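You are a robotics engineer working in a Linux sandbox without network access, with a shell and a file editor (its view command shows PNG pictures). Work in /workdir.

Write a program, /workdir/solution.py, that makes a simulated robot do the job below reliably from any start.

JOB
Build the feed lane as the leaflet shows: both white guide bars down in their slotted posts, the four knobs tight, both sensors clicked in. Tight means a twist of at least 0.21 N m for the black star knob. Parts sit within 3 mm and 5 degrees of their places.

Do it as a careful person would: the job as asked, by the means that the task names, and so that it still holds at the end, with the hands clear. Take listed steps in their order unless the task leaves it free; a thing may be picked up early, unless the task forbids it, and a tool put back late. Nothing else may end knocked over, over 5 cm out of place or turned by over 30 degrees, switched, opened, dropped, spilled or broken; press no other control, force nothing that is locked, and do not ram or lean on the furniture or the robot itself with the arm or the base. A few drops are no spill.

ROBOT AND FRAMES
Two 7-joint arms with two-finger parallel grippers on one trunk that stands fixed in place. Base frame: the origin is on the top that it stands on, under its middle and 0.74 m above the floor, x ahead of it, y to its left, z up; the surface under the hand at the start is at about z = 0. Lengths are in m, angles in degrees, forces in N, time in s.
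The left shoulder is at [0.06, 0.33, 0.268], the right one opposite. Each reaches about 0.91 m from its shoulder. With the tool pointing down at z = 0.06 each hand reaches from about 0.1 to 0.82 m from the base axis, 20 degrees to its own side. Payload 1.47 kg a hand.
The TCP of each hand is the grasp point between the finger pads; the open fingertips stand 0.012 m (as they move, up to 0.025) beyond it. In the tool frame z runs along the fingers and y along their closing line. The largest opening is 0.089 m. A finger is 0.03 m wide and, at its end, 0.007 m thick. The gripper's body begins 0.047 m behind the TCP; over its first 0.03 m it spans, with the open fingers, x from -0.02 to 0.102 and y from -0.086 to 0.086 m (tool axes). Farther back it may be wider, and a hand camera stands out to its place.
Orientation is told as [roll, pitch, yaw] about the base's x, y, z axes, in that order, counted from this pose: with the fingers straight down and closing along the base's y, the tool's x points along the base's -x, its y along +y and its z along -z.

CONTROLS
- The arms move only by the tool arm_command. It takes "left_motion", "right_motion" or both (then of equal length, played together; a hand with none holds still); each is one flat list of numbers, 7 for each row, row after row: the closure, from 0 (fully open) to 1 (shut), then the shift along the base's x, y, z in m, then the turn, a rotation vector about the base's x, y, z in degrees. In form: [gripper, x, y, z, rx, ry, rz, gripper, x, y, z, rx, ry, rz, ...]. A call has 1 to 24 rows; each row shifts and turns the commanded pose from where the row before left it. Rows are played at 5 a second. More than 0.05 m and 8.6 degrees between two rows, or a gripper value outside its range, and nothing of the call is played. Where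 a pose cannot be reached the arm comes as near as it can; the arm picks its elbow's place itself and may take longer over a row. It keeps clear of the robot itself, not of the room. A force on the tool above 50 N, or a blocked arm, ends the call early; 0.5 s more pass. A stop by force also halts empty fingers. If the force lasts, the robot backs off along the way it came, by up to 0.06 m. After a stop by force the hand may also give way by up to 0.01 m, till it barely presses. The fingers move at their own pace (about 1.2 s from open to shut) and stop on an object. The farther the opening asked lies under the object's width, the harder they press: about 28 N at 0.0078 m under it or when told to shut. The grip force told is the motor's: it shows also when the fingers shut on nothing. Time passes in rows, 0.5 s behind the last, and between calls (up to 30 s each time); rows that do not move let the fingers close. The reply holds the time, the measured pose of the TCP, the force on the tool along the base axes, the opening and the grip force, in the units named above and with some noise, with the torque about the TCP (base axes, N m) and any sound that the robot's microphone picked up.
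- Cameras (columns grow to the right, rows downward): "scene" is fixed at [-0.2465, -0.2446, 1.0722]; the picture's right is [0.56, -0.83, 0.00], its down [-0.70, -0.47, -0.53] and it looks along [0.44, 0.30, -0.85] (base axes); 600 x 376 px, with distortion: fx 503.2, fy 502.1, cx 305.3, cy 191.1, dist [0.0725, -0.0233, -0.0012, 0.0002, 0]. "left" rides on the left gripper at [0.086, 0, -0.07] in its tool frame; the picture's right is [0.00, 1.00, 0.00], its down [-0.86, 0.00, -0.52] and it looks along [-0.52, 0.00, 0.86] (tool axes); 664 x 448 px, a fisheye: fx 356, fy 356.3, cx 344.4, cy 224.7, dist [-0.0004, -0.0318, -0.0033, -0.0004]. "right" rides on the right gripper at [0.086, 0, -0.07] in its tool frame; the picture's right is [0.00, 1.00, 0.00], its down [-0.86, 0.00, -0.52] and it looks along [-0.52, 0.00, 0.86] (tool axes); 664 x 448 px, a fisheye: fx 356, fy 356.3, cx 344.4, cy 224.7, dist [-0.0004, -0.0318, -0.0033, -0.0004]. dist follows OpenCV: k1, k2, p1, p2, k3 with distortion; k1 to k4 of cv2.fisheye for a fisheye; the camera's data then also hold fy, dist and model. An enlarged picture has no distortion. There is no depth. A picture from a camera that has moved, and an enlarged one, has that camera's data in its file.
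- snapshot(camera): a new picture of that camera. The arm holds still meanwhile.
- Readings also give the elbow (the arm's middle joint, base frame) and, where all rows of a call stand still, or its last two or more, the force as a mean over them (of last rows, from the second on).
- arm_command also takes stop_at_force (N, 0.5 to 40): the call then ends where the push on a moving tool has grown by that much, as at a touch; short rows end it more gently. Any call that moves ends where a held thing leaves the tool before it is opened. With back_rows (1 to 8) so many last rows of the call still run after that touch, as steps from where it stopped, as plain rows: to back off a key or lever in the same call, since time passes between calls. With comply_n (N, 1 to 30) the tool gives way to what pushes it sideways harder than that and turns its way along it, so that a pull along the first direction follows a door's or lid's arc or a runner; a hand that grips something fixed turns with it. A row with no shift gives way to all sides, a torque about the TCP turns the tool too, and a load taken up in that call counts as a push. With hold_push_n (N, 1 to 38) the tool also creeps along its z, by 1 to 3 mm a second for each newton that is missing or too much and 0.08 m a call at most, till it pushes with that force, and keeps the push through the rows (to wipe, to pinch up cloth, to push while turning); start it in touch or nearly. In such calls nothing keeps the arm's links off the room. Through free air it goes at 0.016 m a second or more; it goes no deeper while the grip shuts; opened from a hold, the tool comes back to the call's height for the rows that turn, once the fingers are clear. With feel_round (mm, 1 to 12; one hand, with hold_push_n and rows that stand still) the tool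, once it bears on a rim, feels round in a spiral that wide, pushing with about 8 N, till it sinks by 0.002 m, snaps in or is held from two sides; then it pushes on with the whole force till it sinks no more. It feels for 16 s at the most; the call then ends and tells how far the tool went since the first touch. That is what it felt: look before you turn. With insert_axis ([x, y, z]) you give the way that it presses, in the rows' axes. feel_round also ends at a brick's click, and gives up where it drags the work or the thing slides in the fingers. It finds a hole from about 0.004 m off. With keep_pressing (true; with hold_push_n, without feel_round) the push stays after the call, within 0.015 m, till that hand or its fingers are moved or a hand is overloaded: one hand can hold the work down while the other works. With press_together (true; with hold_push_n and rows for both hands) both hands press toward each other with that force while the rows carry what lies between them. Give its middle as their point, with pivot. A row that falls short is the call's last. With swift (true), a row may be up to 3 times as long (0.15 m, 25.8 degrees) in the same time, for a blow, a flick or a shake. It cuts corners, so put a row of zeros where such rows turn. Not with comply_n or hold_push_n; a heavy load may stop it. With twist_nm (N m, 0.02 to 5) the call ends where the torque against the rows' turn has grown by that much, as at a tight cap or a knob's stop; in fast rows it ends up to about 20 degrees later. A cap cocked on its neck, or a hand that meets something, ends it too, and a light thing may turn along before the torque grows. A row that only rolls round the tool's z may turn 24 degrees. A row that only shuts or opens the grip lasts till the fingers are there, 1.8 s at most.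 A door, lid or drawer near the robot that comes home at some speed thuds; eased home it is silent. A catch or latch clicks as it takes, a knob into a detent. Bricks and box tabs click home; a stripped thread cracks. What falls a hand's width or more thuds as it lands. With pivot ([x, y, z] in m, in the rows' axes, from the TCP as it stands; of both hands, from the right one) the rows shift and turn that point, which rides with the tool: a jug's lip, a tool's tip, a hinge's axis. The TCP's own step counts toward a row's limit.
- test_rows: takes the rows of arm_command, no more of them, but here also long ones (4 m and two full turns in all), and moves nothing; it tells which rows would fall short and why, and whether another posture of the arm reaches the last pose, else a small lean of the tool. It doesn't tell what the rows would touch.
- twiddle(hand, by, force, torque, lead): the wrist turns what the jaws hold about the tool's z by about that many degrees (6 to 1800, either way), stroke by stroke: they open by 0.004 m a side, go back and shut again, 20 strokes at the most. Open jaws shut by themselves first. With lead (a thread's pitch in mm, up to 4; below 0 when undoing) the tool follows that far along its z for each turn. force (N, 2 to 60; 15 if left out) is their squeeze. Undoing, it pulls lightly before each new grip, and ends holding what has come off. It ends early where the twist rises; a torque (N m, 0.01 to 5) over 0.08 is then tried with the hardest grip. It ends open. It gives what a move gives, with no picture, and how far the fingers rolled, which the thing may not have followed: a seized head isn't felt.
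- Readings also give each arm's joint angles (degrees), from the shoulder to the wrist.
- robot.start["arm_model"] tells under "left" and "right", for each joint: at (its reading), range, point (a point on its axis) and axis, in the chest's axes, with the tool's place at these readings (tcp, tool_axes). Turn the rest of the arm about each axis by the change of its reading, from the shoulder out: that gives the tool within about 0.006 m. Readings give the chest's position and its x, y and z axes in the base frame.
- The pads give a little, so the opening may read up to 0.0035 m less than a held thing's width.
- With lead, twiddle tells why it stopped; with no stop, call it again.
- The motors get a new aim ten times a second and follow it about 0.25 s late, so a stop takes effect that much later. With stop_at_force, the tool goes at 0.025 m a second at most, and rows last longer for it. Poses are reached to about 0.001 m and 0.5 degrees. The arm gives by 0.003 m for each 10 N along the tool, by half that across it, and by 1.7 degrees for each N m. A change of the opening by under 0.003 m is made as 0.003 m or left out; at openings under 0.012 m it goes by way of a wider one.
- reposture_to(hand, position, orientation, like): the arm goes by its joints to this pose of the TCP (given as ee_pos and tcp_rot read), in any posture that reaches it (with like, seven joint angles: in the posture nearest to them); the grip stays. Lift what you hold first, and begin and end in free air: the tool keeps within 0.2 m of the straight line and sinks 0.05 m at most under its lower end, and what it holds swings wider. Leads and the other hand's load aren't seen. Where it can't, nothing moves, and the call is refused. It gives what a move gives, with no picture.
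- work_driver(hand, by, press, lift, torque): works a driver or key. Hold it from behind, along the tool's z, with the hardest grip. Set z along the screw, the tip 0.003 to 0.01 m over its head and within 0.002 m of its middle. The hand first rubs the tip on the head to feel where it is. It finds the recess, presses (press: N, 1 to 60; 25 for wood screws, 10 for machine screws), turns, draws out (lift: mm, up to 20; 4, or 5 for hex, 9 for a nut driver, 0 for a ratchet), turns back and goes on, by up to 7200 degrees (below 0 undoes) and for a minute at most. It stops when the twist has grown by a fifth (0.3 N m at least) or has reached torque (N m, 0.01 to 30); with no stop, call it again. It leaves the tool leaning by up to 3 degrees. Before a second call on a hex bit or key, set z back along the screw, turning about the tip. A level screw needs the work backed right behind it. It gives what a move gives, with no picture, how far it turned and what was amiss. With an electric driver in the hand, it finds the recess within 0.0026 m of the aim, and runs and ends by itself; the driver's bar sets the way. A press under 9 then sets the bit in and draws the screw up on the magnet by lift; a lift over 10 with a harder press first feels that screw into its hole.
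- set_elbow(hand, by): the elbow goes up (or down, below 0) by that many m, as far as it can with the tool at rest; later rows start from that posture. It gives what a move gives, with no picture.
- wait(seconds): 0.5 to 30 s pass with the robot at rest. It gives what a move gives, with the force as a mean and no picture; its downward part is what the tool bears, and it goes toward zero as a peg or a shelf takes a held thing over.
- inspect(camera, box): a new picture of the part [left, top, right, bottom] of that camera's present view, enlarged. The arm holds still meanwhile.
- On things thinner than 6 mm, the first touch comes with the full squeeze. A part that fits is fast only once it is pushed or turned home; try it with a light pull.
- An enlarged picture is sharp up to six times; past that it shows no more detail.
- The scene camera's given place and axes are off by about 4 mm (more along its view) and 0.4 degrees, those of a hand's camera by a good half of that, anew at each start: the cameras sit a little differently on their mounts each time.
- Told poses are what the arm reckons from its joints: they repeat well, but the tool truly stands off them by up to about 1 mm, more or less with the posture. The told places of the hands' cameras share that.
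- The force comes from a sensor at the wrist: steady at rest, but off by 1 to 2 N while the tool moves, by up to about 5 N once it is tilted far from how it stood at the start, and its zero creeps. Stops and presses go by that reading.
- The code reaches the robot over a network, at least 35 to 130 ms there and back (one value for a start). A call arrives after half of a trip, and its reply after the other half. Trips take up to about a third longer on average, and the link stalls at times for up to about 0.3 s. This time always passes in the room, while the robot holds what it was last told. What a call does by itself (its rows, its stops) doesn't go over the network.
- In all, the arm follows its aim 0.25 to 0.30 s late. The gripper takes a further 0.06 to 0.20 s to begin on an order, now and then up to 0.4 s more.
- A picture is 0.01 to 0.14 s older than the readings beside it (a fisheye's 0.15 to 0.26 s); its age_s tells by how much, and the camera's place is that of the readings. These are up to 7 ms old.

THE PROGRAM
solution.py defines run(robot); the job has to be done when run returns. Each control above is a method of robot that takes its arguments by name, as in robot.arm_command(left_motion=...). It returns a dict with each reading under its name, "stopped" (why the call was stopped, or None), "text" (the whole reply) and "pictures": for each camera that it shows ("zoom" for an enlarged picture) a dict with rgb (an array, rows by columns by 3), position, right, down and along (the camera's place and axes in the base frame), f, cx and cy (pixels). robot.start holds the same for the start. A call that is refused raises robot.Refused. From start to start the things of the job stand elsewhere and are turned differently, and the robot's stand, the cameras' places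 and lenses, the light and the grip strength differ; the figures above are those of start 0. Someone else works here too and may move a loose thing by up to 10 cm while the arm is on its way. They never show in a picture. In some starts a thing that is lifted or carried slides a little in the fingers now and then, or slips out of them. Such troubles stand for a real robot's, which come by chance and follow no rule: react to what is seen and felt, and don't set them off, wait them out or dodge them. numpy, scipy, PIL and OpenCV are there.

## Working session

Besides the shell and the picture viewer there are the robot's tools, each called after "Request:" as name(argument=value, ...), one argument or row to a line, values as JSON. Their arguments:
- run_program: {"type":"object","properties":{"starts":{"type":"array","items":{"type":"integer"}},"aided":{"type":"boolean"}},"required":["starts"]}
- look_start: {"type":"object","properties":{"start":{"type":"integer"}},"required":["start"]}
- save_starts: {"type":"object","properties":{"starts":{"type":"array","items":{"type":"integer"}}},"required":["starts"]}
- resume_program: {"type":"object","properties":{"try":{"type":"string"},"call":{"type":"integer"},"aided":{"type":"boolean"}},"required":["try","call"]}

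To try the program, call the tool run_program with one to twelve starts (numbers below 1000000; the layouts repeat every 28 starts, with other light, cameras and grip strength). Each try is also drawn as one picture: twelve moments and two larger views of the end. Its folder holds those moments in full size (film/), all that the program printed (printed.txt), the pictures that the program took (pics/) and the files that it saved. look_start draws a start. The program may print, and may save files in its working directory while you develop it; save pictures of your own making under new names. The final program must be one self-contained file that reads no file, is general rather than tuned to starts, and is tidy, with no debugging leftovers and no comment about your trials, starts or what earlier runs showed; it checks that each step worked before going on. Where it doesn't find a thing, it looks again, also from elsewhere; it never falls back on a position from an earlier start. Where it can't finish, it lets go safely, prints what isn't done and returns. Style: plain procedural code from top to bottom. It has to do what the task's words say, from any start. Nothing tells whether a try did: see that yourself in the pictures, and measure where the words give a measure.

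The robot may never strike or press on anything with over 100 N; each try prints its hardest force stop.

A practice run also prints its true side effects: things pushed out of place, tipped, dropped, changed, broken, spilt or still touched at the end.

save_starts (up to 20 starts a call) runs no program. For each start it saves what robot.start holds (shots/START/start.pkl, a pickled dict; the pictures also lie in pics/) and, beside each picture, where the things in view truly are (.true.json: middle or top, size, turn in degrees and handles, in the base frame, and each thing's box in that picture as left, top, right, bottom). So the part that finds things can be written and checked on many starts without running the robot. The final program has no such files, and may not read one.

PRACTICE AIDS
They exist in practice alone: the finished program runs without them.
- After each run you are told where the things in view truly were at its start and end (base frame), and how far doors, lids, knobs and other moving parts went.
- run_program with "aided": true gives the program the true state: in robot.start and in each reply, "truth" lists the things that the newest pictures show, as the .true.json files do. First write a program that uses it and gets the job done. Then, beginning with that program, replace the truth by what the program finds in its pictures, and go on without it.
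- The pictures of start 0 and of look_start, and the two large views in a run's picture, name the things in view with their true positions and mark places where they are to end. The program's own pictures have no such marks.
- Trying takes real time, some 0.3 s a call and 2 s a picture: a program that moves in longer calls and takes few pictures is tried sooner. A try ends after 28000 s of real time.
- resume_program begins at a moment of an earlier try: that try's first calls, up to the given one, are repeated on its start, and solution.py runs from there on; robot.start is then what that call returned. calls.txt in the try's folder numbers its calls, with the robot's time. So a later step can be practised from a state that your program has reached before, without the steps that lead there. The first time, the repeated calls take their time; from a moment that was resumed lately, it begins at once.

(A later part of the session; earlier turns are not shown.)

```bash
cd /workdir; cat src/g_parts.py src/h_plan.py
```

```text
# ------------------------------------------------------------------ keeping track of the parts

COUNTS = {"bar": 2, "strip": 2, "bridge": 2, "block": 1, "holder": 1, "post": 4, "sensor": 2, "knob": 4}
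# The least colour score and edge support at which a thing counts as seen.
BELIEF = {"bar": (0.55, 0.55), "strip": (0.6, 0.55), "bridge": (0.5, 0.5), "block": (0.5, 0.45),
          "holder": (0.6, 0.46), "post": (0.5, 0.38), "sensor": (0.65, 0.1), "knob": (0.72, 0.25)}
LAYER = 0.16        # nothing on the bench but the leaflet is higher


def held_by(part):
    return next((hand for hand in HANDS if cell.held[hand] is part), None)


def place_of(part):
    return tcp(held_by(part)) @ part.grip if held_by(part) else part.pose


def known_things(*without):
    return [(PLATE, cell.plate), (LEAFLET, cell.leaflet)] + \
        [(SHAPES[part.kind], place_of(part)) for part in cell.parts if not any(part is w for w in without)]


def obstacles(without=None):
    return cell.fixed + [(part.pose, SHAPES[part.kind].half) for part in cell.parts
                         if part is not without and not held_by(part)]


def travel_boxes():
    return [cell.fixed[0], box((-0.3, -2, 0), (1, 2, LAYER))]


def corners_of(kind, T):
    return carry(T, BOX_CORNERS * SHAPES[kind].half)


def filling(kind):
    """Spheres that fill a thing, in its own frame."""
    half = SHAPES[kind].half
    radius = half.min()
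    steps = [np.linspace(radius - h, h - radius, int(np.ceil((h - radius) / radius)) + 1) for h in half]
    points = np.stack(np.meshgrid(*steps), axis=-1).reshape(-1, 3)
    return np.c_[points, np.full(len(points), radius)]


def load_spheres(kind, grip):
    spheres = filling(kind)
    return np.c_[carry(grip, spheres[:, :3]), spheres[:, 3]]


def present_gripper(hand):
    part = cell.held[hand]
    return hand_spheres(finger_gap(hand), load_spheres(part.kind, part.grip) if part else None)


def room_for(kind, T, boxes):
    """The gap between a thing at pose T and the nearest of the boxes."""
    spheres = filling(kind)
    return (box_gaps(carry(T, spheres[:, :3]), boxes) - spheres[:, 3]).min()


def loose(kind=None):
    return [part for part in cell.parts if part.seat is None and not held_by(part) and kind in (None, part.kind)]


def forget(part):
    """Drops a part from what is known; the next search begins where it was."""
    cell.lost_at = place_of(part)[:2, 3] - cell.plate[:2, 3]
    cell.parts = [p for p in cell.parts if p is not part]
    cell.held = {hand: None if held is part else held for hand, held in cell.held.items()}


def rest_spread(kind, slack):
    """How far a resting thing's pose may be from the expected one."""
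    return slack, slack, 0.0005, 0.2, 0.2, 1 + 30 * slack / SHAPES[kind].span


def candidates(picture, kind, closer=None):
    """The things of one kind that the picture shows and that are not known yet."""
    form, things = SHAPES[kind], known_things()
    slack = 0.002 + 0.003 * picture.pose[2, 3]
    for found in suggestions(picture, kind, things):
        best, fits = max(score for score, _ in found), []
        for score, T in found:
            if score > max(best - 0.3 if kind == "sensor" else best - 0.2, BELIEF[kind][0]):
                fit = refit(form, seated_in_holder(kind, T, picture), [closer or picture], things, rest_spread(kind, slack), 12)
                fit.score = score
                boxes = [(p.pose, SHAPES[p.kind].half) for p in loose() if (kind, p.kind) != ("sensor", "holder")]
                if fit.support > BELIEF[kind][1] and max(fit.doubt[:2]) < 0.0012 and \
                        room_for(kind, fit.pose, boxes + cell.fixed) > -0.004:
                    fits.append(fit)
        if fits:
            yield max(fits, key=lambda fit: fit.support + 0.5 * fit.score)


def seated_in_holder(kind, T, picture):
    """A sensor that stands in the holder is higher than on the bench, so nearer to the camera."""
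    for holder in loose("holder") if kind == "sensor" and T[2, 2] > 0.9 else ():
        if room_for(kind, T, [(holder.pose, SHAPES["holder"].half)]) < -0.013:
            toward = picture.pose[:3, 3] - carry(T, (0, 0, 0.02))
            return nudged(T, toward / toward[2] * 0.005)
    return T


def notice(picture):
    """Adds the things that are new in the picture."""
    for kind in COUNTS:
        for fit in candidates(picture, kind):
            log("new", kind, fit.pose[:3, 3], fit.score, fit.support)  # dbg
            cell.parts.append(SimpleNamespace(kind=kind, pose=fit.pose, seat=None, sure=kind != "sensor"))


def make_sure(part):
    """Looks straight down on a sensor, whose way of lying a far view does not tell."""
    cap = carry(part.pose, (0, 0, 0.012))
    picture = view_from_above(cap, 0.3)
    forget(part)
    if picture:
        closer = enlargement(picture.hand, cap + 0.05 * BOX_CORNERS[:4] * (1, 1, 0))
        for fit in candidates(picture, part.kind, closer):
            if norm(carry(fit.pose, (0, 0, 0.012)) - cap) < 0.05:
                log("sure", fit.pose[:3, 3], fit.pose[:3, 2], fit.score, fit.support)  # dbg
                cell.parts.append(SimpleNamespace(kind=part.kind, pose=fit.pose, seat=None, sure=True))
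        notice(picture)


def missing():
    return [kind for kind, count in COUNTS.items() if sum(part.kind == kind for part in cell.parts) < count]


def survey(wanted):
    """Looks over the bench, then again from other places, until all things of the wanted kinds are known."""
    first = [(0.18, 0.15), (0.25, 0.42), (0.05, 0.42), (-0.12, 0.42), (-0.12, 0.15),
             (-0.12, -0.15), (0.18, -0.15), (0.25, -0.42), (0.05, -0.42), (-0.12, -0.42)]
    further = [(x, side * y) for side in (1, -1) for y in (0.0, 0.28, 0.55) for x in (0.3, 0.12, -0.03, -0.2)]
    near = [] if cell.lost_at is None else [(*cell.lost_at, 0.4)] + [(*(cell.lost_at + 0.08 * c), 0.34) for c in CORNERS]
    for x, y, distance in near + [(*p, 0.48) for p in first] + [(*p, 0.34) for p in further]:
        for part in loose():
            if not part.sure and part.kind in wanted and not set(missing()) & set(wanted):
                make_sure(part)
        if not set(missing()) & set(wanted):
            return
        picture = view_from_above(carry(cell.plate, (x, y, 0)), distance)
        if picture:
            keep([picture], "survey", "plate", cell.plate)  # dbg
            notice(picture)


def calibrate():
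    """Finds how each hand's camera sits on its mount by looking at the plate from several sides."""
    for hand, side in zip(HANDS, (1, -1)):
        pictures = []
        for y, yaw in ((0.13, -70), (0.13, 70), (0.0, 0), (-0.13, 0)):
            point = carry(cell.plate, (0, side * y, PLATE_TOP))
            if aim_camera(hand, point, 0.33, yaws_near(yaw)[:5]):
                around = np.vstack([BOX_CORNERS[:4] * (0.085, 0.08, 0), BOX_CORNERS[4:] * (0.055, 0.04, 0.13)])
                pictures.append(enlargement(hand, point + around))
        cell.mount[hand], plate, used = solve_mount(pictures)
        log("mount", hand, cell.mount[hand][:3, 3] * 1000, plate[:3, 3], used)  # dbg
        if used < 2:
            raise Trouble(f"the {hand} camera could not be calibrated")
        set_plate(plate)


# ------------------------------------------------------------------ planning grasps

ORDER = ("strip", "block", "post", "bar", "bridge", "knob", "sensor")
CLEAR_HEIGHT = LAYER + 0.03
# For each kind: the turns about its z at which the fingers close on it, its width there,
# and where the fingertips go (along the tool's x, and up) when they come from above.
GRIPS = {"strip": ((0, 180), 0.018, (0.04, -0.002)), "block": ((90, 270), 0.0216, (0, 0.013)),
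         "post": ((0, 180), 0.034, (0, 0.022)), "bar": ((0, 180), 0.0216, (0, 0.013)),
         "bridge": ((90, 270), 0.044, (0, -0.004)), "knob": (range(0, 360, 30), 0.03, (0, -0.004)),
         "sensor": (range(0, 360, 30), 0.021, (0, 0.005))}
SYMMETRIES = {"post": (0,), "knob": range(0, 360, 30), "sensor": range(0, 360, 30)}


def seats(kind):
    """Where the parts of a kind belong, in the plate's frame."""
    middle = POCKET_FLOOR + SHAPES[kind].half[2]
    post_top = POCKET_FLOOR + 2 * SHAPES["post"].half[2]
    bridge_top = post_top + 2 * SHAPES["bridge"].half[2]
    return {"strip": [flat(x, 0, middle, 90) for x in (-0.02, 0.02)],
            "block": [flat(0, -0.165, middle, 90)],
            "post": [flat(x, y, middle, -90 * np.sign(y)) for x, y in CORNERS * (0.052, 0.159)],
            "bar": [flat(x, 0, PLATE_TOP + SHAPES["bar"].half[2], 90) for x in (0.052, -0.052)],
            "bridge": [flat(0, y, (post_top + bridge_top) / 2, 90) for y in (-0.166, 0.166)],
            "knob": [flat(x, y, bridge_top + SHAPES["knob"].half[2]) for x, y in STUDS],
            "sensor": [flat(0, y, bridge_top + 0.003) for y in (-0.166, 0.166)]}[kind]


def tilted_tool(tips, tilt, width):
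    """The tool with its fingertips at a point, closing along y and tilted about that line."""
    return pose(tips, (0, tilt, 0)) @ DOWN @ pose((0, 0, -tip_reach(width)))


def seat_grasps(kind):
    """Ways to hold a part while it is fitted, as poses of the tool in the part's frame."""
    turns, width, (along, height) = GRIPS[kind]
    found = []
    for tilt in {"knob": (0,), "sensor": (0, 45, -45, 55, -55)}.get(kind, (0, 15, -15)):
        if kind == "sensor":        # the pads stay off the flange
            tips = (0, 0, height - 0.001 * bool(tilt) + 0.0077 * abs(np.tan(np.radians(tilt))))
        else:                       # the pads' lower corner stays at one height
            tips = (-along, 0, height + 0.0135 * abs(np.sin(np.radians(tilt))))
        found += [SimpleNamespace(tool=flat(yaw=turn) @ tilted_tool(tips, tilt, width), width=width, cost=0) for turn in turns]
    return found


def bench_grasps(part):
    """Ways to hold a thing, however it rests, for moving it about the bench."""
    half, found = SHAPES[part.kind].half, []
    round_about_z = SHAPES[part.kind].spins and abs(part.pose[2, 2]) > 0.9
    for T in [part.pose @ flat(yaw=turn) for turn in (range(0, 180, 30) if round_about_z else (0,))]:
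        top = T[2, 3] + np.abs(T[2, :3]) @ half
        for axis in (1,) if round_about_z else range(3):
            width = 2 * half[axis]
            if width > 0.07 or abs(T[2, axis]) > 0.3 or (part.kind, axis) == ("post", 0) and abs(T[2, 2]) > 0.9:
                continue
            heading = np.degrees(np.arctan2(T[1, axis], T[0, axis]))
            for turn, tilt, aside in product((90, -90), range(-60, 61, 15), (0, 0.007, -0.007)):
                lean = np.sin(np.radians(tilt))
                tips = (aside - 0.008 * lean, 0, max(top - 0.03, 0.0025) + 0.0135 * abs(lean))
                tool = inv(part.pose) @ flat(*T[:2, 3], 0, heading + turn) @ tilted_tool(tips, tilt, width)
                if (box_gaps(carry(tool, HOUSING[:, :3]), [(pose(), half)]) - HOUSING[:, 3]).min() > 0.004:
                    found.append(SimpleNamespace(tool=tool, width=width, cost=100 * abs(aside) + 20 * width))
    return found


def slant_of(T):
    return np.degrees(np.arccos(np.clip(-T[2, 2], -1, 1)))


def backed(T, distance):
    return T @ pose((0, 0, -distance))


def cleared(T, spheres):
    """T raised until the spheres, given in its frame, are over everything on the bench."""
    return raised(T, max(CLEAR_HEIGHT - (carry(T, spheres[:, :3])[:, 2] - spheres[:, 3]).min(), 0.002))


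def hand_room(poses, gripper, boxes):
    """The least gap that the hand keeps on its way through the poses; it may skim the bench."""
    steps = [poses[0]] + [T for A, B in zip(poses, poses[1:]) for T in between(A, B, 0.012, 5)]
    middles, radii = np.array([carry(T, gripper[:, :3]) for T in steps]), gripper[:, 3]
    columns = np.vstack([cell.mast - MAST_LEEWAY] + [arm.spheres[arm.links == 0] for arm in cell.arms.values()])
    return min((box_gaps(middles, boxes) - radii).min(), 10 * (middles[..., 2] - radii).min(),
               sphere_gap(middles, radii, columns[:, :3], columns[:, 3]).min() - SELF_ROOM)


def strain(hand, move):
    """Grows as a move comes too near to the shoulder or to the end of the arm's reach."""
    distances = norm([carry(T, (0, 0, -0.247)) - cell.arms[hand].points[0] for T in move.poses], axis=1)
    return np.inf if distances.max() > 0.72 else \
        30 * max(distances.max() - 0.6, 0.25 - distances.min(), 0) + distances.mean()


def near_boxes(part, T):
    return [(B, half) for B, half in obstacles(part) if box_gaps(T[None, :3, 3], [(B, half + (0, 0, 1))])[0] < 0.4]


def pick_move(part, grasp, T):
    """How the hand comes to a part at pose T and leaves with it; None if it has no room."""
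    tool = T @ grasp.tool
    if slant_of(tool) > 62:
        return None
    load, boxes = load_spheres(part.kind, inv(grasp.tool)), near_boxes(part, tool)
    if hand_room([tool], hand_spheres(grasp.width + 0.008), boxes) < 0.0015:
        return None
    for spare, back in product((0.018, 0.012, 0.008), (0.04, 0.11)):
        gripper, out = hand_spheres(grasp.width + spare), backed(tool, back)
        start, lifts = cleared(out, gripper), [raised(tool, 0.01), raised(out, 0.01), cleared(out, np.vstack([gripper, load]))]
        room = hand_room([start, out, tool], gripper, boxes)
        if room > (0.0015 if spare < 0.01 else 0.004) and \
                (slant_of(tool) < 5 or hand_room(lifts, load, boxes) > 0.001):
            look = start @ pose((max(load[:, 0].max() - 0.07, 0), 0, 0))
            return SimpleNamespace(poses=[look, start, out, tool, *lifts], tool=tool, gap=grasp.width + spare, grasp=grasp,
                                   boxes=boxes, ways={}, cost=grasp.cost + slant_cost(tool) - 200 * min(room, 0.012) - 50 * spare)
    return None


def place_move(part, grasp, T):
    """How the hand sets a part down at pose T and leaves it; None if it has no room."""
    tool = T @ grasp.tool
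    if slant_of(tool) > 62:
        return None
    gripper, boxes = hand_spheres(grasp.width + 0.008), near_boxes(part, tool)
    start = cleared(tool, np.vstack([gripper, load_spheres(part.kind, inv(grasp.tool))]))
    poses = [start, tool, backed(tool, 0.04), cleared(backed(tool, 0.04), gripper)]
    room = hand_room(poses, gripper, boxes)
    return None if room < 0.001 else SimpleNamespace(poses=poses, tool=tool, gap=grasp.width + 0.008, goal=T, boxes=boxes,
                                                     ways={}, cost=slant_cost(tool) - 100 * min(room, 0.012))


def slant_cost(tool):
    return slant_of(tool) / 15 + (slant_of(tool) / 30) ** 2


def postures_of(hand, move, near=None):
    if hand not in move.ways:
        move.ways[hand] = plan_moves(hand, move.poses, hand_spheres(move.gap), move.boxes, near, hand_room=0.0005)
    return move.ways[hand]


def picks_of(part, grasps, T):
    """The hands and moves that can take a part from pose T, the easiest first."""
    moves = [move for move in (pick_move(part, grasp, T) for grasp in grasps) if move]
    options = [(move.cost + strain(hand, move), hand, move) for move in moves for hand in HANDS]
    return sorted((option for option in options if np.isfinite(option[0])), key=lambda option: option[0])


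def turned_copies(kind, T):
    return [T @ flat(yaw=turn) for turn in SYMMETRIES.get(kind, (0, 180))]


def plan_transfer(part, picks, goals, tries=30):
    """The easiest of the picks after which the same hand can set the part down at one of the goals."""
    options = []
    for cost, hand, pick in picks:
        for place in (place_move(part, pick.grasp, goal) for goal in goals):
            if place and np.isfinite(strain(hand, place)):
                options.append((cost + place.cost + strain(hand, place) + apart(pick.tool, place.tool)[1] / 200, hand, pick, place))
    for _, hand, pick, place in sorted(options, key=lambda option: option[0]):
        if tries > 0 and pick.ways.get(hand, True) is not None:
            tries -= 1
            way = postures_of(hand, pick)
            if way is not None and postures_of(hand, place, way[-1]) is not None:
                return SimpleNamespace(hand=hand, grasp=pick.grasp, way=way, goals=goals)
    return None


def plan_fitting(part, T, seat, tries=30):
    return plan_transfer(part, picks_of(part, seat_grasps(part.kind), T), turned_copies(part.kind, seat), tries)


def free_spots(part, target):
    """Places on free bench, those between the arms and toward the target first."""
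    xs, ys = np.arange(0.13, cell.wall_x - 0.14, 0.015), cell.plate[1, 3] + np.arange(-0.54, 0.55, 0.015)
    points = np.stack(np.meshgrid(xs, ys, [0.005]), axis=-1).reshape(-1, 3)
    room = box_gaps(points, obstacles(part)) - np.sort(SHAPES[part.kind].half)[1 - (part.kind == "bar")]
    columns = np.array([(0.03, 0, 0)] + [arm.points[0] * (1, 1, 0) for arm in cell.arms.values()])
    crowding = np.maximum(0.2 - norm(points[:, None] - columns, axis=2).min(axis=1), 0)
    cost = np.abs(points[:, 1] - target[1] / 3) + 0.3 * np.abs(points[:, 0] - 0.3) + 2 * crowding - 5 * np.minimum(room, 0.07)
    chosen = []
    for k in np.argsort(cost):
        if room[k] > 0.02 and all(norm(points[k, :2] - c) > 0.08 for c in chosen):
            chosen.append(points[k, :2])
    return chosen[:10]


def resting_poses(part, spot):
    """Poses at a spot on the bench: upright, and as the part rests now if that is otherwise."""
    half, up = SHAPES[part.kind].half, np.argmax(np.abs(part.pose[2, :3]))
    level = Rotation.align_vectors([np.sign(part.pose[2, up]) * np.array([0, 0, 1])], [part.pose[:3, up]])[0]
    rests = [flat(z=half[2])]
    if part.pose[2, 2] < 0.9:
        rests.append(nudged(part.pose, (0, 0, half[up]) - part.pose[:3, 3], level.as_rotvec(degrees=True)))
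    poses = [flat(*spot, 0, yaw) @ rest for rest in rests for yaw in (0, 90, 180, 270, 45, 135, 225, 315)]
    return [T for T in poses if room_for(part.kind, T, obstacles(part)) > 0.018]


def reachable_picks(part, T, most=2):
    """A few different picks that can be made of a part that rests, as it does now, at pose T."""
    picks, counts = [], {}
    for option in picks_of(part, seat_grasps(part.kind) + bench_grasps(part), T)[:120]:
        _, hand, move = option
        sort = hand, T[2, 2] < 0.9 and move.grasp.tool[2, 2] < -0.4
        if counts.get(sort, 0) < most and postures_of(hand, move) is not None:
            counts[sort] = counts.get(sort, 0) + 1
            picks.append(option)
    return picks


def at_its_turn(planner, part, *arguments):
    """Plans for the time when all the kinds that come before this part are fitted."""
    parts, earlier = cell.parts, ORDER[:ORDER.index(part.kind)]
    cell.parts = [p for p in parts if p.kind not in earlier] + \
        [SimpleNamespace(kind=kind, pose=cell.plate @ T, seat=n) for kind in earlier for n, T in enumerate(seats(kind))]
    plan = planner(part, *arguments)
    cell.parts = parts
    return plan


def plan_relay(part, seat):
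    """A transfer to a place on the bench from which the part can go to its seat."""
    picks = reachable_picks(part, part.pose)
    for spot in free_spots(part, seat[:3, 3]) if picks else ():
        for T in resting_poses(part, spot):
            plan = plan_transfer(part, picks, [T], 4)
            if plan and at_its_turn(plan_fitting, part, T, seat, 4):
                return plan
    return None


def plan_drag(part):
    """A way to press on a low part with the shut fingers and slide it to where it can be taken."""
    top, boxes, gripper = corners_of(part.kind, part.pose)[:, 2].max(), near_boxes(part, part.pose), hand_spheres(0)
    here, options = room_for(part.kind, part.pose, boxes), []
    for length, heading in product((0.02, 0.035, 0.06, 0.09), range(0, 360, 20)) if top < 0.035 else ():
        shift = length * flat(yaw=heading)[:3, 0]
        rooms = [room_for(part.kind, nudged(part.pose, k * shift), boxes) for k in np.linspace(0.1, 1, 10)]
        if min(rooms) > min(here, 0.004) - 0.0005:
            options.append((0.2 * length - min(rooms[-1], 0.04), shift))
    for _, shift in sorted(options, key=lambda option: option[0])[:25]:
        if not at_its_turn(reachable_picks, part, nudged(part.pose, shift), 1):
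            continue
        for tilt, yaw in product((0, 20, -20, 40, -40), range(0, 360, 30)):
            corner = 0.0135 * np.sign(tilt) * pose(turn=(0, tilt, 0))[:3, 0]
            tool = flat(*part.pose[:2, 3], top, yaw) @ tilted_tool(-corner, tilt, 0)
            poses = [cleared(tool, gripper), tool, nudged(tool, shift), cleared(nudged(tool, shift), gripper)]
            for hand in hands_by_nearness(tool[:3, 3]) if hand_room(poses, gripper, boxes) > 0.003 else ():
                way = plan_moves(hand, poses, gripper, boxes)
                if way is not None:
                    return SimpleNamespace(hand=hand, way=way, poses=poses, shift=shift)
    return None
```

```bash
cd /workdir; cat src/i_work.py
```

```text
# ------------------------------------------------------------------ picking up and setting down

def feel_toward(hand, T, push, step):
    """A straight move that ends at a touch; tells whether it did."""
    touched = bool(play(hand, rows_through(hand, [T], step, 2) + still(hand), stop_at_force=push))
    check_hold(hand)
    return touched


def check_hold(hand):
    part = cell.held[hand]
    if part and finger_gap(hand) < part.grasp.width - 0.006:
        forget(part)
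        raise Trouble(f"the {part.kind} slipped out of the fingers")


def locate(part, pictures, slack):
    """Corrects a loose part's pose from close pictures; raises Trouble if it is not there any more."""
    spread = np.array(rest_spread(part.kind, slack))
    spread[2] = 0.001
    if part.kind == "sensor":
        spread[3:5] = 3 if part.pose[2, 2] < 0.9 else 0.5
    if part.kind == "bar" and slack < 0.002:        # from close by its ends are out of sight
        spread[0] = 0.0001
    frame = flat(*part.pose[:3, 3], np.degrees(np.arctan2(part.pose[1, 0], part.pose[0, 0])))
    fit = refit(SHAPES[part.kind], part.pose, pictures, known_things(part), spread, 40, frame)
    log("locate", part.kind, carry(inv(frame), fit.pose[:3, 3]) * 1000, turn_between(part.pose, fit.pose), fit.support, fit.shares[:2], fit.doubt[:3] * 1000)  # dbg
    keep(pictures, "locate", part.kind, fit.pose)  # dbg
    if fit.support < max(0.75 * BELIEF[part.kind][1], 0.2) or fit.shares[:2].min() < 0.12:
        forget(part)
        raise Trouble(f"the {part.kind} is not where it was seen")
    part.pose = fit.pose


def look_again(hand, part):
    """Makes sure of a part, and of what lies round it, from where the hand hovers."""
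    set_gap(hand, FULL_GAP)
    picture = snapshot(hand)
    try:
        locate(part, [picture], 0.003)
    finally:
        notice(picture)


def pick(part, plan):
    hand, grasp = plan.hand, plan.grasp
    go_to(hand, plan.way)
    look_again(hand, part)
    move = pick_move(part, grasp, part.pose)
    if not move:
        raise Trouble(f"there is no room round the {part.kind}")
    start, out, tool, *lifts = move.poses[1:]
    cell.closure[hand] = 1 - move.gap / FULL_GAP
    glide(hand, start, raised(out, 0.025))
    locate(part, [enlargement(hand, corners_of(part.kind, part.pose))], 0.001)
    tool, back = part.pose @ grasp.tool, apart(out, tool)[0]
    glide(hand, backed(tool, back))
    if feel_toward(hand, tool, 5, 0.005):
        forget(part)
        raise Trouble(f"the fingers met something on the way to the {part.kind}")
    offset, idle = carry(inv(tcp(hand)), tool[:3, 3]), torque(hand)
    set_gap(hand, grasp.width - 0.01)
    play(hand, still(hand, 2))
    log("grip", finger_gap(hand), offset * 1000, force(hand))  # dbg
    if not -0.004 < finger_gap(hand) - grasp.width < 0.003:
        set_gap(hand, move.gap)
        forget(part)
        raise Trouble(f"the fingers did not close on the {part.kind} as expected")
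    part.grip, part.grasp, cell.held[hand] = pose(offset * (1, 0, 1)) @ inv(grasp.tool), grasp, part
    shift = tcp(hand) @ inv(move.tool)
    glide(hand, shift @ lifts[0], step=0.005)
    log("lifted", finger_gap(hand), force(hand), (torque(hand) - idle) @ tool[:3, :3])  # dbg
    glide(hand, shift @ lifts[1], shift @ lifts[2], step=0.02)
    check_hold(hand)


def drag(part, plan):
    """Slides a part over the bench under the shut fingers."""
    hand, before = plan.hand, part.pose[:3, 3].copy()
    go_to(hand, plan.way)
    look_again(hand, part)
    start, tool = (nudged(T, (part.pose[:3, 3] - before) * (1, 1, 0)) for T in plan.poses[:2])
    set_gap(hand, 0)
    glide(hand, start, raised(tool, 0.012))
    if feel_toward(hand, raised(tool, -0.004), 3, 0.002):
        rows = rows_through(hand, [nudged(cell.aim[hand], plan.shift)], 0.003, 2)
        stopped = play(hand, still(hand, 3) + rows, hold_push_n=6, insert_axis=[0, 0, -1])
        log("dragged", stopped, (tcp(hand)[:3, 3] - tool[:3, 3]) * 1000, plan.shift * 1000, force(hand))  # dbg
    glide(hand, raised(tcp(hand), start[2, 3] - tool[2, 3]))
    forget(part)
    survey([part.kind])


def measure_grip(hand, pictures):
    """Corrects the pose of the held part in the fingers, where it may have slid or turned."""
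    part = cell.held[hand]
    form, things, tool = SHAPES[part.kind], known_things(part), tcp(hand)
    lengthwise = 0.02 if part.kind == "bar" else 1      # the ends of a held bar are out of sight
    fits = [refit(form, tool @ part.grip, pictures, things, (lengthwise * slide, 0.0005, slide, 0.3, turn, 0.3), starts, tool)
            for slide, turn, starts in ((0.001, 1, 24), (0.005, 6, 100))]
    fit = fits[1] if fits[1].support > fits[0].support + 0.05 else fits[0]
    change = inv(tool) @ fit.pose @ inv(part.grip)
    log("in hand", change[:3, 3] * 1000, turn_between(np.eye(4), change), np.array([f.support for f in fits]), fit.shares[:3])  # dbg
    keep(pictures, "grip", part.kind, fit.pose)  # dbg
    part.grip = inv(tool) @ fit.pose
    return fit.support


def let_go(hand):
    part = cell.held[hand]
    part.pose = place_of(part)
    set_gap(hand, part.grasp.width + 0.008)
    cell.held[hand] = None
    rise(hand)


def rise(hand):
    """Draws the hand up until it, and what it holds, is over everything on the bench."""
    if cleared(tcp(hand), present_gripper(hand))[2, 3] > tcp(hand)[2, 3] + 0.015:
        glide(hand, raised(tcp(hand), 0.02) if cell.held[hand] else backed(tcp(hand), 0.04), step=0.01)
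        glide(hand, cleared(tcp(hand), present_gripper(hand)), step=0.01 if cell.held[hand] else 0.03)


def bring(hand, goals):
    """Carries the held part over one of the goals, and tells which."""
    part = cell.held[hand]
    grasp = SimpleNamespace(tool=inv(part.grip), width=part.grasp.width)
    moves = [move for move in (place_move(part, grasp, goal) for goal in goals) if move]
    for move in sorted(moves, key=lambda m: m.cost + strain(hand, m) + apart(tcp(hand), m.tool)[1] / 200):
        way = postures_of(hand, move)
        if way is not None:
            go_to(hand, way)
            return move.goal
    raise Trouble(f"the {part.kind} cannot be brought to its place")


def set_down(hand, goals):
    """Puts the held part on the bench at one of the goals."""
    part, goal = cell.held[hand], bring(hand, goals)
    measure_grip(hand, [snapshot(hand)])
    glide(hand, raised(goal @ inv(part.grip), 0.04))
    measure_grip(hand, [snapshot(hand), enlargement(hand, corners_of(part.kind, place_of(part)))])
    tool = goal @ inv(part.grip)
    glide(hand, raised(tool, 0.01))
    feel_toward(hand, raised(tool, -0.006), 3, 0.002)
    log("set down", (tcp(hand)[:3, 3] - tool[:3, 3]) * 1000)  # dbg
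    let_go(hand)
    part.pose = goal


# ------------------------------------------------------------------ fitting

# How far above its seat a part can first meet what it goes on or into.
ENTRY = {"strip": 0.005, "block": 0.005, "post": 0.134, "bar": 0.1, "bridge": 0.029, "knob": 0.017, "sensor": 0.024}
SEATED = 0.0022


def measure_base(kind, pictures, near):
    """The shift that takes what a part goes on from where it is known to where these pictures show it."""
    form, T, things = PLATE, cell.plate, known_things()[1:]
    if kind == "sensor":
        bridge = min((p for p in cell.parts if p.kind == "bridge"), key=lambda p: norm(p.pose[:3, 3] - near))
        form, T, things = SHAPES["bridge"], bridge.pose, known_things(bridge)
    fit = refit(form, T, pictures, things, (0.001, 0.001, 0.001, 0.1, 0.1, 0.2), 40, pose(near))
    shift = fit.pose @ inv(T)
    log("base", (carry(shift, near) - near) * 1000, turn_between(np.eye(4), shift), fit.support, fit.doubt[:3] * 1000)  # dbg
    keep(pictures, "plate", "bridge" if kind == "sensor" else "plate", fit.pose)  # dbg
    return shift if fit.support > 0.25 else np.eye(4)


def line_up(hand, goal):
    """Looks at the held part and at its place, and brings it just over the entry. Gives the tool's pose for the goal."""
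    part = cell.held[hand]
    entry = ENTRY[part.kind]
    glide(hand, raised(goal @ inv(part.grip), entry + 0.025))
    mouth = carry(goal, (0, 0, entry - SHAPES[part.kind].half[2]))
    region = np.vstack([corners_of(part.kind, place_of(part)), mouth + 0.03 * BOX_CORNERS[:4] * (1, 1, 0)])
    pictures = [snapshot(hand), enlargement(hand, region)]
    measure_grip(hand, pictures)
    if part.kind != "bar":          # a held bar hides the plate
        goal = measure_base(part.kind, pictures, mouth) @ goal
    tool = goal @ inv(part.grip)
    glide(hand, raised(tool, entry + 0.005), step=0.01)
    return tool


def height_over(hand, tool):
    return tcp(hand)[2, 3] - tool[2, 3]


def feel_in(hand, push):
    """Presses down and feels round for the opening; tells whether something clicked."""
    stopped = play(hand, still(hand, 2), hold_push_n=push, feel_round=4, insert_axis=[0, 0, -1])
    log("  felt", (stopped or "")[29:], extras())  # dbg
    check_hold(hand)
    return "click" in cell.reply["text"]


def work_down(hand, goal, rest=SEATED):
    """Lowers the held part to within `rest` of the goal, feeling round wherever it catches."""
    kind = cell.held[hand].kind
    for _ in range(4):
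        tool = line_up(hand, goal)
        if not feel_toward(hand, raised(tool, max(ENTRY[kind] - 0.02, -0.004)), 4, 0.002) and ENTRY[kind] > 0.016:
            feel_toward(hand, raised(tool, -0.004), 5, 0.004)
        log("sank", height_over(hand, tool) * 1000, force(hand))  # dbg
        before = np.inf
        while rest - 0.001 < height_over(hand, tool) < before - 0.0015:
            before = height_over(hand, tool)
            feel_in(hand, 10)
            log("  at", (tcp(hand)[:3, 3] - tool[:3, 3]) * 1000)  # dbg
        if height_over(hand, tool) < rest:
            return tool
        glide(hand, raised(tcp(hand), ENTRY[kind] + 0.01 - height_over(hand, tool)), step=0.008)
    raise Trouble(f"the {kind} does not go in")


def lower_bar(hand, goal):
    """Lowers a bar into both slots. An end that lands on its post twists the wrist; the bar is then moved away from it."""
    entry, stride, last = ENTRY["bar"], 0.002, 0
    for _ in range(7):
        tool = line_up(hand, goal)
        idle = torque(hand)
        glide(hand, raised(tool, entry - 0.004), step=0.002)
        lever = np.cross((0, 0, 1), torque(hand) - idle) @ goal[:3, 0]
        log("bar lever", lever, torque(hand) - idle, force(hand))  # dbg
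        if abs(lever) < 0.08:
            for _ in range(8):
                feel_toward(hand, raised(tcp(hand), -0.004 - height_over(hand, tool)), 7, 0.004)
                log("sank", height_over(hand, tool) * 1000, force(hand), torque(hand) - idle)  # dbg
                if height_over(hand, tool) < SEATED:
                    return
                glide(hand, nudged(tcp(hand), 0.001 * unit(force(hand) * (1, 1, 0))))
        else:
            stride, last = stride / 2 if lever * last < 0 else stride, lever
            goal = goal @ pose((-stride * np.sign(lever), 0, 0))
        glide(hand, raised(tcp(hand), entry + 0.015 - height_over(hand, tool)), step=0.008)
    raise Trouble("the bar does not go in")


def screw_on(hand, goal):
    """Sets a knob on its stud and turns it until it is down on the bridge and tight."""
    tool = work_down(hand, goal, 0.011)
    for _ in range(6):
        stopped = call("twiddle", hand=hand, by=1800, force=20, torque=0.35, lead=1.25)
        cell.aim[hand] = tcp(hand)
        log("twiddle", stopped, (tcp(hand)[:3, 3] - tool[:3, 3]) * 1000, joints(hand), extras())  # dbg
        if stopped:
            break


def click_in(hand, goal):
    tool = line_up(hand, goal)
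    feel_toward(hand, raised(tool, -0.004), 4, 0.002)
    log("sank", height_over(hand, tool) * 1000, force(hand))  # dbg
    for _ in range(3):
        clicked = feel_in(hand, 30)
        log("  at", (tcp(hand)[:3, 3] - tool[:3, 3]) * 1000, clicked)  # dbg
        if clicked or height_over(hand, tool) < 0.001:
            break


def check_seat(hand, part, goal):
    """Looks at a fitted part."""
    pictures = [snapshot(hand), enlargement(hand, corners_of(part.kind, goal))]
    fit = refit(SHAPES[part.kind], goal, pictures, known_things(part), (0.001, 0.001, 0.003, 1, 1, 0.5), 60)
    log("seat", part.kind, (fit.pose[:3, 3] - goal[:3, 3]) * 1000, turn_between(goal, fit.pose), fit.support, fit.doubt[:3] * 1000)  # dbg
    keep(pictures, "after", part.kind, fit.pose)  # dbg


def fit_in(hand, goals, seat):
    part, goal = cell.held[hand], bring(hand, goals)
    {"bar": lower_bar, "knob": screw_on, "sensor": click_in}.get(part.kind, work_down)(hand, goal)
    let_go(hand)
    part.pose, part.seat = goal, seat
    check_seat(hand, part, goal)


# ------------------------------------------------------------------ the job

def open_seats(kind):
    taken = [part.seat for part in cell.parts if part.kind == kind]
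    return sorted(((n, cell.plate @ T) for n, T in enumerate(seats(kind)) if n not in taken), key=lambda s: s[1][1, 3])


def move_out(part, seat):
    """Takes a part to a better place on the bench; tells whether there was a way."""
    plan = plan_relay(part, seat)
    if plan:
        log("relay", part.kind, plan.hand, part.pose[:3, 3], plan.goals[0][:3, 3], slant_of(part.pose @ plan.grasp.tool))  # dbg
        pick(part, plan)
        set_down(plan.hand, plan.goals)
    return bool(plan)


def slide_out(part):
    plan = plan_drag(part)
    if plan:
        log("drag", part.kind, plan.hand, part.pose[:3, 3], plan.shift, slant_of(plan.poses[1]))  # dbg
        drag(part, plan)
    return bool(plan)


def fit_next(kind):
    """Brings one more part of a kind to its seat, or nearer to it."""
    survey([kind])
    parts, places = sorted(loose(kind), key=lambda part: part.pose[1, 3]), open_seats(kind)
    pairs = list(zip(parts, places)) + [(part, place) for part in parts for place in places]
    for part, (seat, T) in pairs:
        plan = plan_fitting(part, part.pose, T)
        if plan:
            log("plan", kind, plan.hand, part.pose[:3, 3], seat, slant_of(part.pose @ plan.grasp.tool))  # dbg
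            pick(part, plan)
            return fit_in(plan.hand, plan.goals, seat)
    neighbours = [p for p in loose() if p.kind in ORDER and p.kind != kind and
                  any(room_for(kind, part.pose, [(p.pose, SHAPES[p.kind].half)]) < 0.06 for part in parts)]
    if not (any(move_out(part, T) for part, (_, T) in pairs) or any(slide_out(part) for part in parts) or
            any(move_out(part, open_seats(part.kind)[0][1]) for part in neighbours)):
        raise Trouble(f"no {kind} can be reached")


def clear_ahead(kind):
    """Moves away the later parts that the growing lane would put out of reach."""
    for part in loose():
        if part.sure and part.kind in ORDER[ORDER.index(kind) + 1:] and \
                room_for(part.kind, part.pose, cell.fixed[1:2]) < 0.15 and not at_its_turn(reachable_picks, part, part.pose, 1):
            log("ahead", part.kind, part.pose[:3, 3])  # dbg
            move_out(part, open_seats(part.kind)[0][1]) or slide_out(part)


def recover():
    """After a trouble: brings both hands up over the bench, empty."""
    for hand in HANDS:
        part = cell.held[hand]
        play(hand, still(hand, 2))
        if part and finger_gap(hand) < part.grasp.width - 0.006:
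            forget(part)
        rise(hand)
        if cell.held[hand]:
            set_down(hand, [T for spot in free_spots(part, tcp(hand)[:3, 3]) for T in resting_poses(part, spot)] or [part.pose])


def attempt(step, *arguments):
    """Runs a step and, if it goes wrong, says why and makes the hands free again."""
    for action in (lambda: step(*arguments), recover, recover, recover):
        try:
            return action()
        except Trouble as trouble:
            print(f"Trouble: {trouble}.")
    raise Trouble("the hands could not be made free")


def setup(robot):
    cell.robot, cell.reply, cell.rng, cell.parts, cell.lost_at = robot, robot.start, np.random.default_rng(0), [], None
    cell.arms = {hand: build_arm(hand) for hand in HANDS}
    cell.mast = np.vstack([beads(*c) for c in MAST_CAPSULES])
    cell.closure = {hand: 0.0 for hand in HANDS}
    cell.held = {hand: None for hand in HANDS}
    cell.aim = {hand: tcp(hand) for hand in HANDS}
    cell.mount = {hand: np.eye(4) for hand in HANDS}
    cell.lens = {hand: read_picture(hand, robot.start["pictures"][hand]) for hand in HANDS}
    # Until the plate is found, the leaflet and the walls are taken to be as near as they can be.
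    cell.fixed = [box((0.44, -2, 0), (0.7, 2, 0.3))]
    cell.bench = np.array([(-0.1, -0.9), (0.66, 0.9)])
    cell.wall_x, cell.wall_y = 0.66, min(-0.48, (present_spheres("right")[0] @ (0, 1, 0, -1)).min() - 0.02)


def build():
    for kind in ORDER:
        if kind in ("post", "bar") and len(open_seats(kind)) == COUNTS[kind]:
            attempt(clear_ahead, kind)
        for _ in range(3 * COUNTS[kind] + 4):
            if open_seats(kind):
                checkpoint()  # dbg
                attempt(fit_next, kind)
        if open_seats(kind):
            raise Trouble(f"not every {kind} is in its place")


def run(robot):
    setup(robot)
    find_plate()
    calibrate()
    survey(COUNTS)
    build()
```

```bash
cd /workdir; cp -r src bak/src_16; ls runs | tail -20; grep -h -E "STRAYED" runs/015*/printed.txt | cut -c1-260 | head -60
```

```text
013_start10
013_start11
013_start12
013_start13
013_start2
013_start3
013_start4
013_start5
013_start7
013_start8
013_start9
014_start1
014_start11
014_start5
015_start0
015_start1
015_start12
015_start5
015_start6
015_start7
[74 115s] STRAYED right [ 134.2   59.3 -150.   119.2   28.1  113.7  154.3] [ 146.5    79.95 -165.46  124.62   19.84  133.25  154.58] [ 163.2   76.  -164.8  126.1   18.8  127.7  170.6] 0.085
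[75 116s] STRAYED right [ 163.2   76.  -164.8  126.1   18.8  127.7  170.6] [ 146.5    79.95 -165.46  124.62   19.84  133.25  154.58] [ 139.7   81.4 -165.9  124.    19.8  135.4  148. ] 0.035
[79 122s] STRAYED right [ 136.5   69.8 -168.9  100.4   -5.5  128.4  148.4] [ 146.5    79.95 -165.46  124.62   19.84  133.25  154.58] [ 139.6   81.5 -165.7  124.    19.9  135.5  147.8] 0.036
[80 124s] STRAYED right [ 139.6   81.5 -165.7  124.    19.9  135.5  147.8] [ 149.54   68.72 -162.32  116.73   24.35  133.14  156.16] [ 142.5   70.8 -162.5  116.2   24.9  135.7  149.9] 0.034
[84 128s] STRAYED right [ 134.2   76.5 -160.   134.6   39.2  134.8  138.5] [ 146.5    79.95 -165.46  124.62   19.84  133.25  154.58] [ 139.7   81.6 -166.3  124.1   20.   135.5  148. ] 0.035
[85 130s] STRAYED right [ 139.7   81.6 -166.3  124.1   20.   135.5  148. ] [ 126.66   63.7  -169.    146.34   29.94  134.25  116.18] [ 119.5   65.  -165.6  145.6   29.3  137.4  110.1] 0.035
[86 131s] STRAYED right [ 119.5   65.  -165.6  145.6   29.3  137.4  110.1] [ 132.93   69.7  -167.3   147.16   26.53  131.17  125.13] [ 125.5   71.3 -164.6  146.6   26.3  134.2  118.4] 0.038
[102 157s] STRAYED right [  30.8  -71.3   25.4  152.2   24.3   96.7 -150.6] [  12.37  -69.1    33.03  127.81  -11.19  106.98 -138.41] [  27.3  -60.4   30.3  126.8  -17.4  110.8 -125.5] 0.081
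[769 1433s] STRAYED left [ 85.  -78.2  13.1 150.7  12.7  77.7 147.3] [100.3  -99.51  18.27 150.15  14.98  70.53 154.56] [135.2 -54.3  22.9 126.8 153.9 -67.6  21.5] 0.287
[1004 1888s] STRAYED right [-56.8 -76.7 -26.7 157.5  18.   73.8  22. ] [-57.34 -74.34 -33.02 156.18  17.13  53.68  33.71] [-69.7 -66.8 -26.5 154.6  31.8  59.5  21.4] 0.075
[1165 2070s] STRAYED right [-46.2 -83.3   8.9 149.1 -40.7 101.7  32.9] [-40.84 -73.39  26.18 157.57 -52.41  93.31  26.79] [-33.8 -69.8  23.6 156.7 -55.2  99.3  30.2] 0.04
[1475 2453s] STRAYED right [ -41.4  -85.7  -22.7  140.4   11.4  111.  -131.2] [ -22.37  -93.05  -33.94  123.91   32.01  116.19 -128.06] [ -50.5  -69.6  -42.4  119.6   40.1  136.6 -155.4] 0.177
[1476 2454s] STRAYED right [ -50.5  -69.6  -42.4  119.6   40.1  136.6 -155.4] [ -44.5   -82.54  -33.88  125.31   25.36  113.45 -157.15] [ -52.1  -77.1  -35.3  124.6   28.5  117.4 -164.3] 0.046
[1477 2456s] STRAYED right [ -52.1  -77.1  -35.3  124.6   28.5  117.4 -164.3] [ -57.94  -69.65  -54.31  117.87   32.3   109.69 -148.35] [ -67.9  -55.9  -56.8  116.    39.2  118.8 -159.4] 0.08
[1920 2982s] STRAYED left [-46.1 -72.7  14.9 126.8  17.1 123.9  29.2] [-32.98 -65.5   42.05 104.84  46.71 123.16  78.78] [-27.  -60.7  43.8 105.5  43.2 118.4  83.5] 0.034
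[1921 2983s] STRAYED left [-27.  -60.7  43.8 105.5  43.2 118.4  83.5] [-32.98 -65.5   42.05 104.84  46.71 123.16  78.78] [-27.  -60.7  43.7 105.7  43.3 118.4  83.4] 0.034
[2148 3258s] STRAYED left [ 153.9   62.5 -134.1  138.5   39.8   93.4  156.6] [ 158.01   58.73 -135.34  138.92   36.92   90.48  159.73] [ 150.    65.8 -133.1  138.    42.2   96.4  153.7] 0.051
[2575 3816s] STRAYED right [-53.  -73.1  -0.4 149.2  12.6 102.3 161.3] [-45.8  -71.72 -19.59 137.94   7.48  94.99 162.12] [-63.3 -66.2 -15.2 137.2  16.3  98.5 148.4] 0.089
[322 474s] STRAYED right [125.3 -69.  -23.3 122.9 -20.7  80.8 -51.7] [148.74 -85.43 -35.08 161.5  -35.63 100.53   2.64] [143.2 -82.2 -32.8 162.2 -32.8  97.2  -1.7] 0.035
[323 474s] STRAYED right [143.2 -82.2 -32.8 162.2 -32.8  97.2  -1.7] [148.74 -85.43 -35.08 161.5  -35.63 100.53   2.64] [143.2 -82.2 -32.8 162.1 -32.7  97.2  -1.8] 0.035
[327 480s] STRAYED right [142.3 -67.9   2.5 171.3 -57.   85.    6.1] [147.99 -76.48 -17.85 166.1  -47.26  94.69   5.36] [142.2 -75.5 -15.3 166.8 -44.8  90.7   1.8] 0.031
[328 481s] STRAYED right [142.2 -75.5 -15.3 166.8 -44.8  90.7   1.8] [155.6  -82.91  -7.6  157.55 -43.09  91.01   5.64] [149.8 -82.5  -6.3 158.1 -40.2  87.3   2. ] 0.031
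[329 482s] STRAYED right [149.8 -82.5  -6.3 158.1 -40.2  87.3   2. ] [159.4  -84.19  -2.19 166.55 -63.58 101.91  -5.55] [153.3 -84.5  -0.6 167.  -61.5  96.6  -7.9] 0.033
[334 488s] STRAYED right [135.4 -79.8 -14.1 166.6 -31.6  94.4  -4.9] [148.74 -85.43 -35.08 161.5  -35.63 100.53   2.64] [143.1 -82.2 -33.2 162.2 -33.   97.   -2. ] 0.035
[339 494s] STRAYED right [105.  -79.3 -15.  164.9 -69.7 128.1  -8.6] [128.16 -82.85 -25.32 163.1  -52.86 115.45  -2.61] [122.3 -80.2 -23.4 163.8 -51.4 110.6  -5.6] 0.035
[342 498s] STRAYED right [122.2 -80.6 -23.4 163.9 -51.5 110.6  -6.1] [163.8  -95.96 -38.29 159.63 -41.54 111.62  14.97] [157.6 -91.4 -37.2 160.5 -39.4 106.8   9.9] 0.042
[343 499s] STRAYED right [157.6 -91.4 -37.2 160.5 -39.4 106.8   9.9] [163.8  -95.96 -38.29 159.63 -41.54 111.62  14.97] [157.4 -91.5 -37.6 160.4 -39.4 106.9   9.7] 0.042
[347 503s] STRAYED right [145.3 -83.8  13.9 155.3 -39.9 109.9 -10. ] [151.47 -87.85  -3.5  156.74 -40.45 110.47  -1.68] [145.5 -87.7  -2.6 157.4 -38.8 107.   -5.7] 0.032
[349 506s] STRAYED right [148.6 -94.   18.6 166.7 -31.1  82.6  14.5] [158.21 -97.73  37.27 175.   -27.78  61.99  39.28] [165.7 -91.3  32.4 173.8 -38.   67.6  47.8] 0.057
[351 510s] STRAYED right [162.3 -96.8  15.7 153.4 -45.1  82.8  42.9] [169.   -98.73  -0.01 131.87 -57.87 105.3   44.22] [162.3 -98.7  -2.9 132.5 -54.9 100.2  41.2] 0.033
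[352 512s] STRAYED right [162.3 -98.7  -2.9 132.5 -54.9 100.2  41.2] [158.01 -92.35 -18.25 147.25 -66.5  105.2   35.65] [140.  -86.5 -20.1 148.7 -58.9  89.5  28.7] 0.098
[356 516s] STRAYED right [162.1 -80.6   9.9 170.4 -28.6  79.6  31.4] [164.94 -87.8  -15.33 164.82 -36.56  96.55  24.81] [158.6 -86.4 -13.1 165.3 -33.5  93.   20.3] 0.036
[371 539s] STRAYED right [124.5 -69.8 -36.2 141.6 -33.2 101.1  79.7] [ 93.6  -59.13 -44.66 134.96 -37.21  93.99 153.74] [ 87.1 -54.4 -42.3 135.7 -33.4  90.1 148.9] 0.037
[372 540s] STRAYED right [ 87.1 -54.4 -42.3 135.7 -33.4  90.1 148.9] [ 93.6  -59.13 -44.66 134.96 -37.21  93.99 153.74] [ 87.1 -54.4 -42.3 135.7 -33.3  90.  148.9] 0.037
[374 542s] STRAYED right [ 97.7 -62.6 -33.8 134.4 -39.6  96.5 148.3] [116.71 -75.63 -26.98 132.22 -50.46 108.7  153.54] [109.1 -72.  -27.  132.9 -46.9 103.  149. ] 0.041
[376 545s] STRAYED right [ 99.4 -54.9 -37.1 139.3 -58.6  90.8 135.8] [ 93.6  -59.13 -44.66 134.96 -37.21  93.99 153.74] [ 87.1 -54.6 -42.2 135.8 -33.5  90.  149.3] 0.037
[744 1774s] STRAYED right [ -0.5 -31.1  -4.7  79.   33.   70.8 110.9] [  0.82 -37.57  -9.69  98.76  64.43  40.88  83.11] [107.9 -36.5 -20.5  46.7 114.8 -63.9 -33.5] 0.281
[58 87s] STRAYED left [ 59.1 -66.6  11.9 112.8  20.6 111.9 141.9] [ 64.33 -80.94  22.39  98.51  41.04 119.01 128.62] [ 99.7 -61.9  36.6 102.2  16.2 101.3 155.9] 0.181
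[70 103s] STRAYED right [ 66.5 -39.4   0.5 120.5   0.2  98.9 -65.2] [ 64.87 -79.04 -14.58 125.04 -19.41 131.98 -83.33] [  37.7  -72.6  -14.2  127.1  -16.5  123.9 -107.9] 0.137
[84 121s] STRAYED right [  97.5  -55.7  -79.7   67.4  -51.9  123.5 -141.1] [  79.47  -75.14  -39.89   87.47  -70.18  138.78 -128.94] [  60.7  -57.1  -55.4   90.5  -51.6  118.  -140.3] 0.115
[85 122s] STRAYED right [  60.7  -57.1  -55.4   90.5  -51.6  118.  -140.3] [  79.47  -75.14  -39.89   87.47  -70.18  138.78 -128.94] [  60.8  -57.   -55.4   90.4  -51.5  118.1 -140.4] 0.115
[86 123s] STRAYED right [  60.8  -57.   -55.4   90.4  -51.5  118.1 -140.4] [  62.11  -57.54  -36.71   92.64  -67.    118.39 -120.01] [  51.1  -51.   -39.6   93.9  -58.2  109.  -123.9] 0.052
[90 128s] STRAYED right [  55.4  -59.   -22.4   83.5  -52.7  136.1 -133.7] [  79.47  -75.14  -39.89   87.47  -70.18  138.78 -128.94] [  67.5  -64.6  -50.2   89.4  -58.6  125.5 -135.4] 0.072
[92 132s] STRAYED right [  61.   -70.9  -57.8  101.   -32.1  118.4 -130.1] [  55.48  -78.42  -64.58  112.2    -6.32  112.53 -123.27] [  51.   -68.4  -67.9  112.4   -1.6  111.9 -132.5] 0.054
[96 139s] STRAYED right [  85.8  -64.2  -54.4  102.5  -62.8  104.6 -150.7] [  79.47  -75.14  -39.89   87.47  -70.18  138.78 -128.94] [  62.6  -59.5  -53.7   90.3  -53.8  120.2 -138.5] 0.102
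[99 144s] STRAYED right [  63.2  -80.2  -24.8   58.7  -40.    85.5 -118.5] [  71.33  -77.67  -32.34   73.08  -55.09  112.14 -123.72] [  48.7  -57.   -58.5   76.7  -21.2   94.4 -142.1] 0.142
[5 8s] STRAYED left [ 60.9  -6.3  -2.7  98.7   4.3  88.6 -25.7] [ 84.85   2.11 -25.09  98.93   5.35  80.73  72.01] [58.2  2.2  2.2 98.6  4.3 81.  73. ] 0.035
[17 28s] STRAYED left [ 61.9   2.1 -19.9 102.6  -7.9  80.8 -63.4] [ 97.08   2.13 -35.27 106.99   1.29  71.28 -48.58] [ 70.3   1.8  -8.  106.9   0.2  71.4 -47.7] 0.035
[75 119s] STRAYED right [ 65.2 -39.3   1.4 120.4   0.9  98.9 -66.1] [ 63.9  -78.93 -14.5  125.22 -19.22 131.72 -84.61] [  38.   -73.1  -14.1  127.1  -16.4  124.  -108.4] 0.13
```

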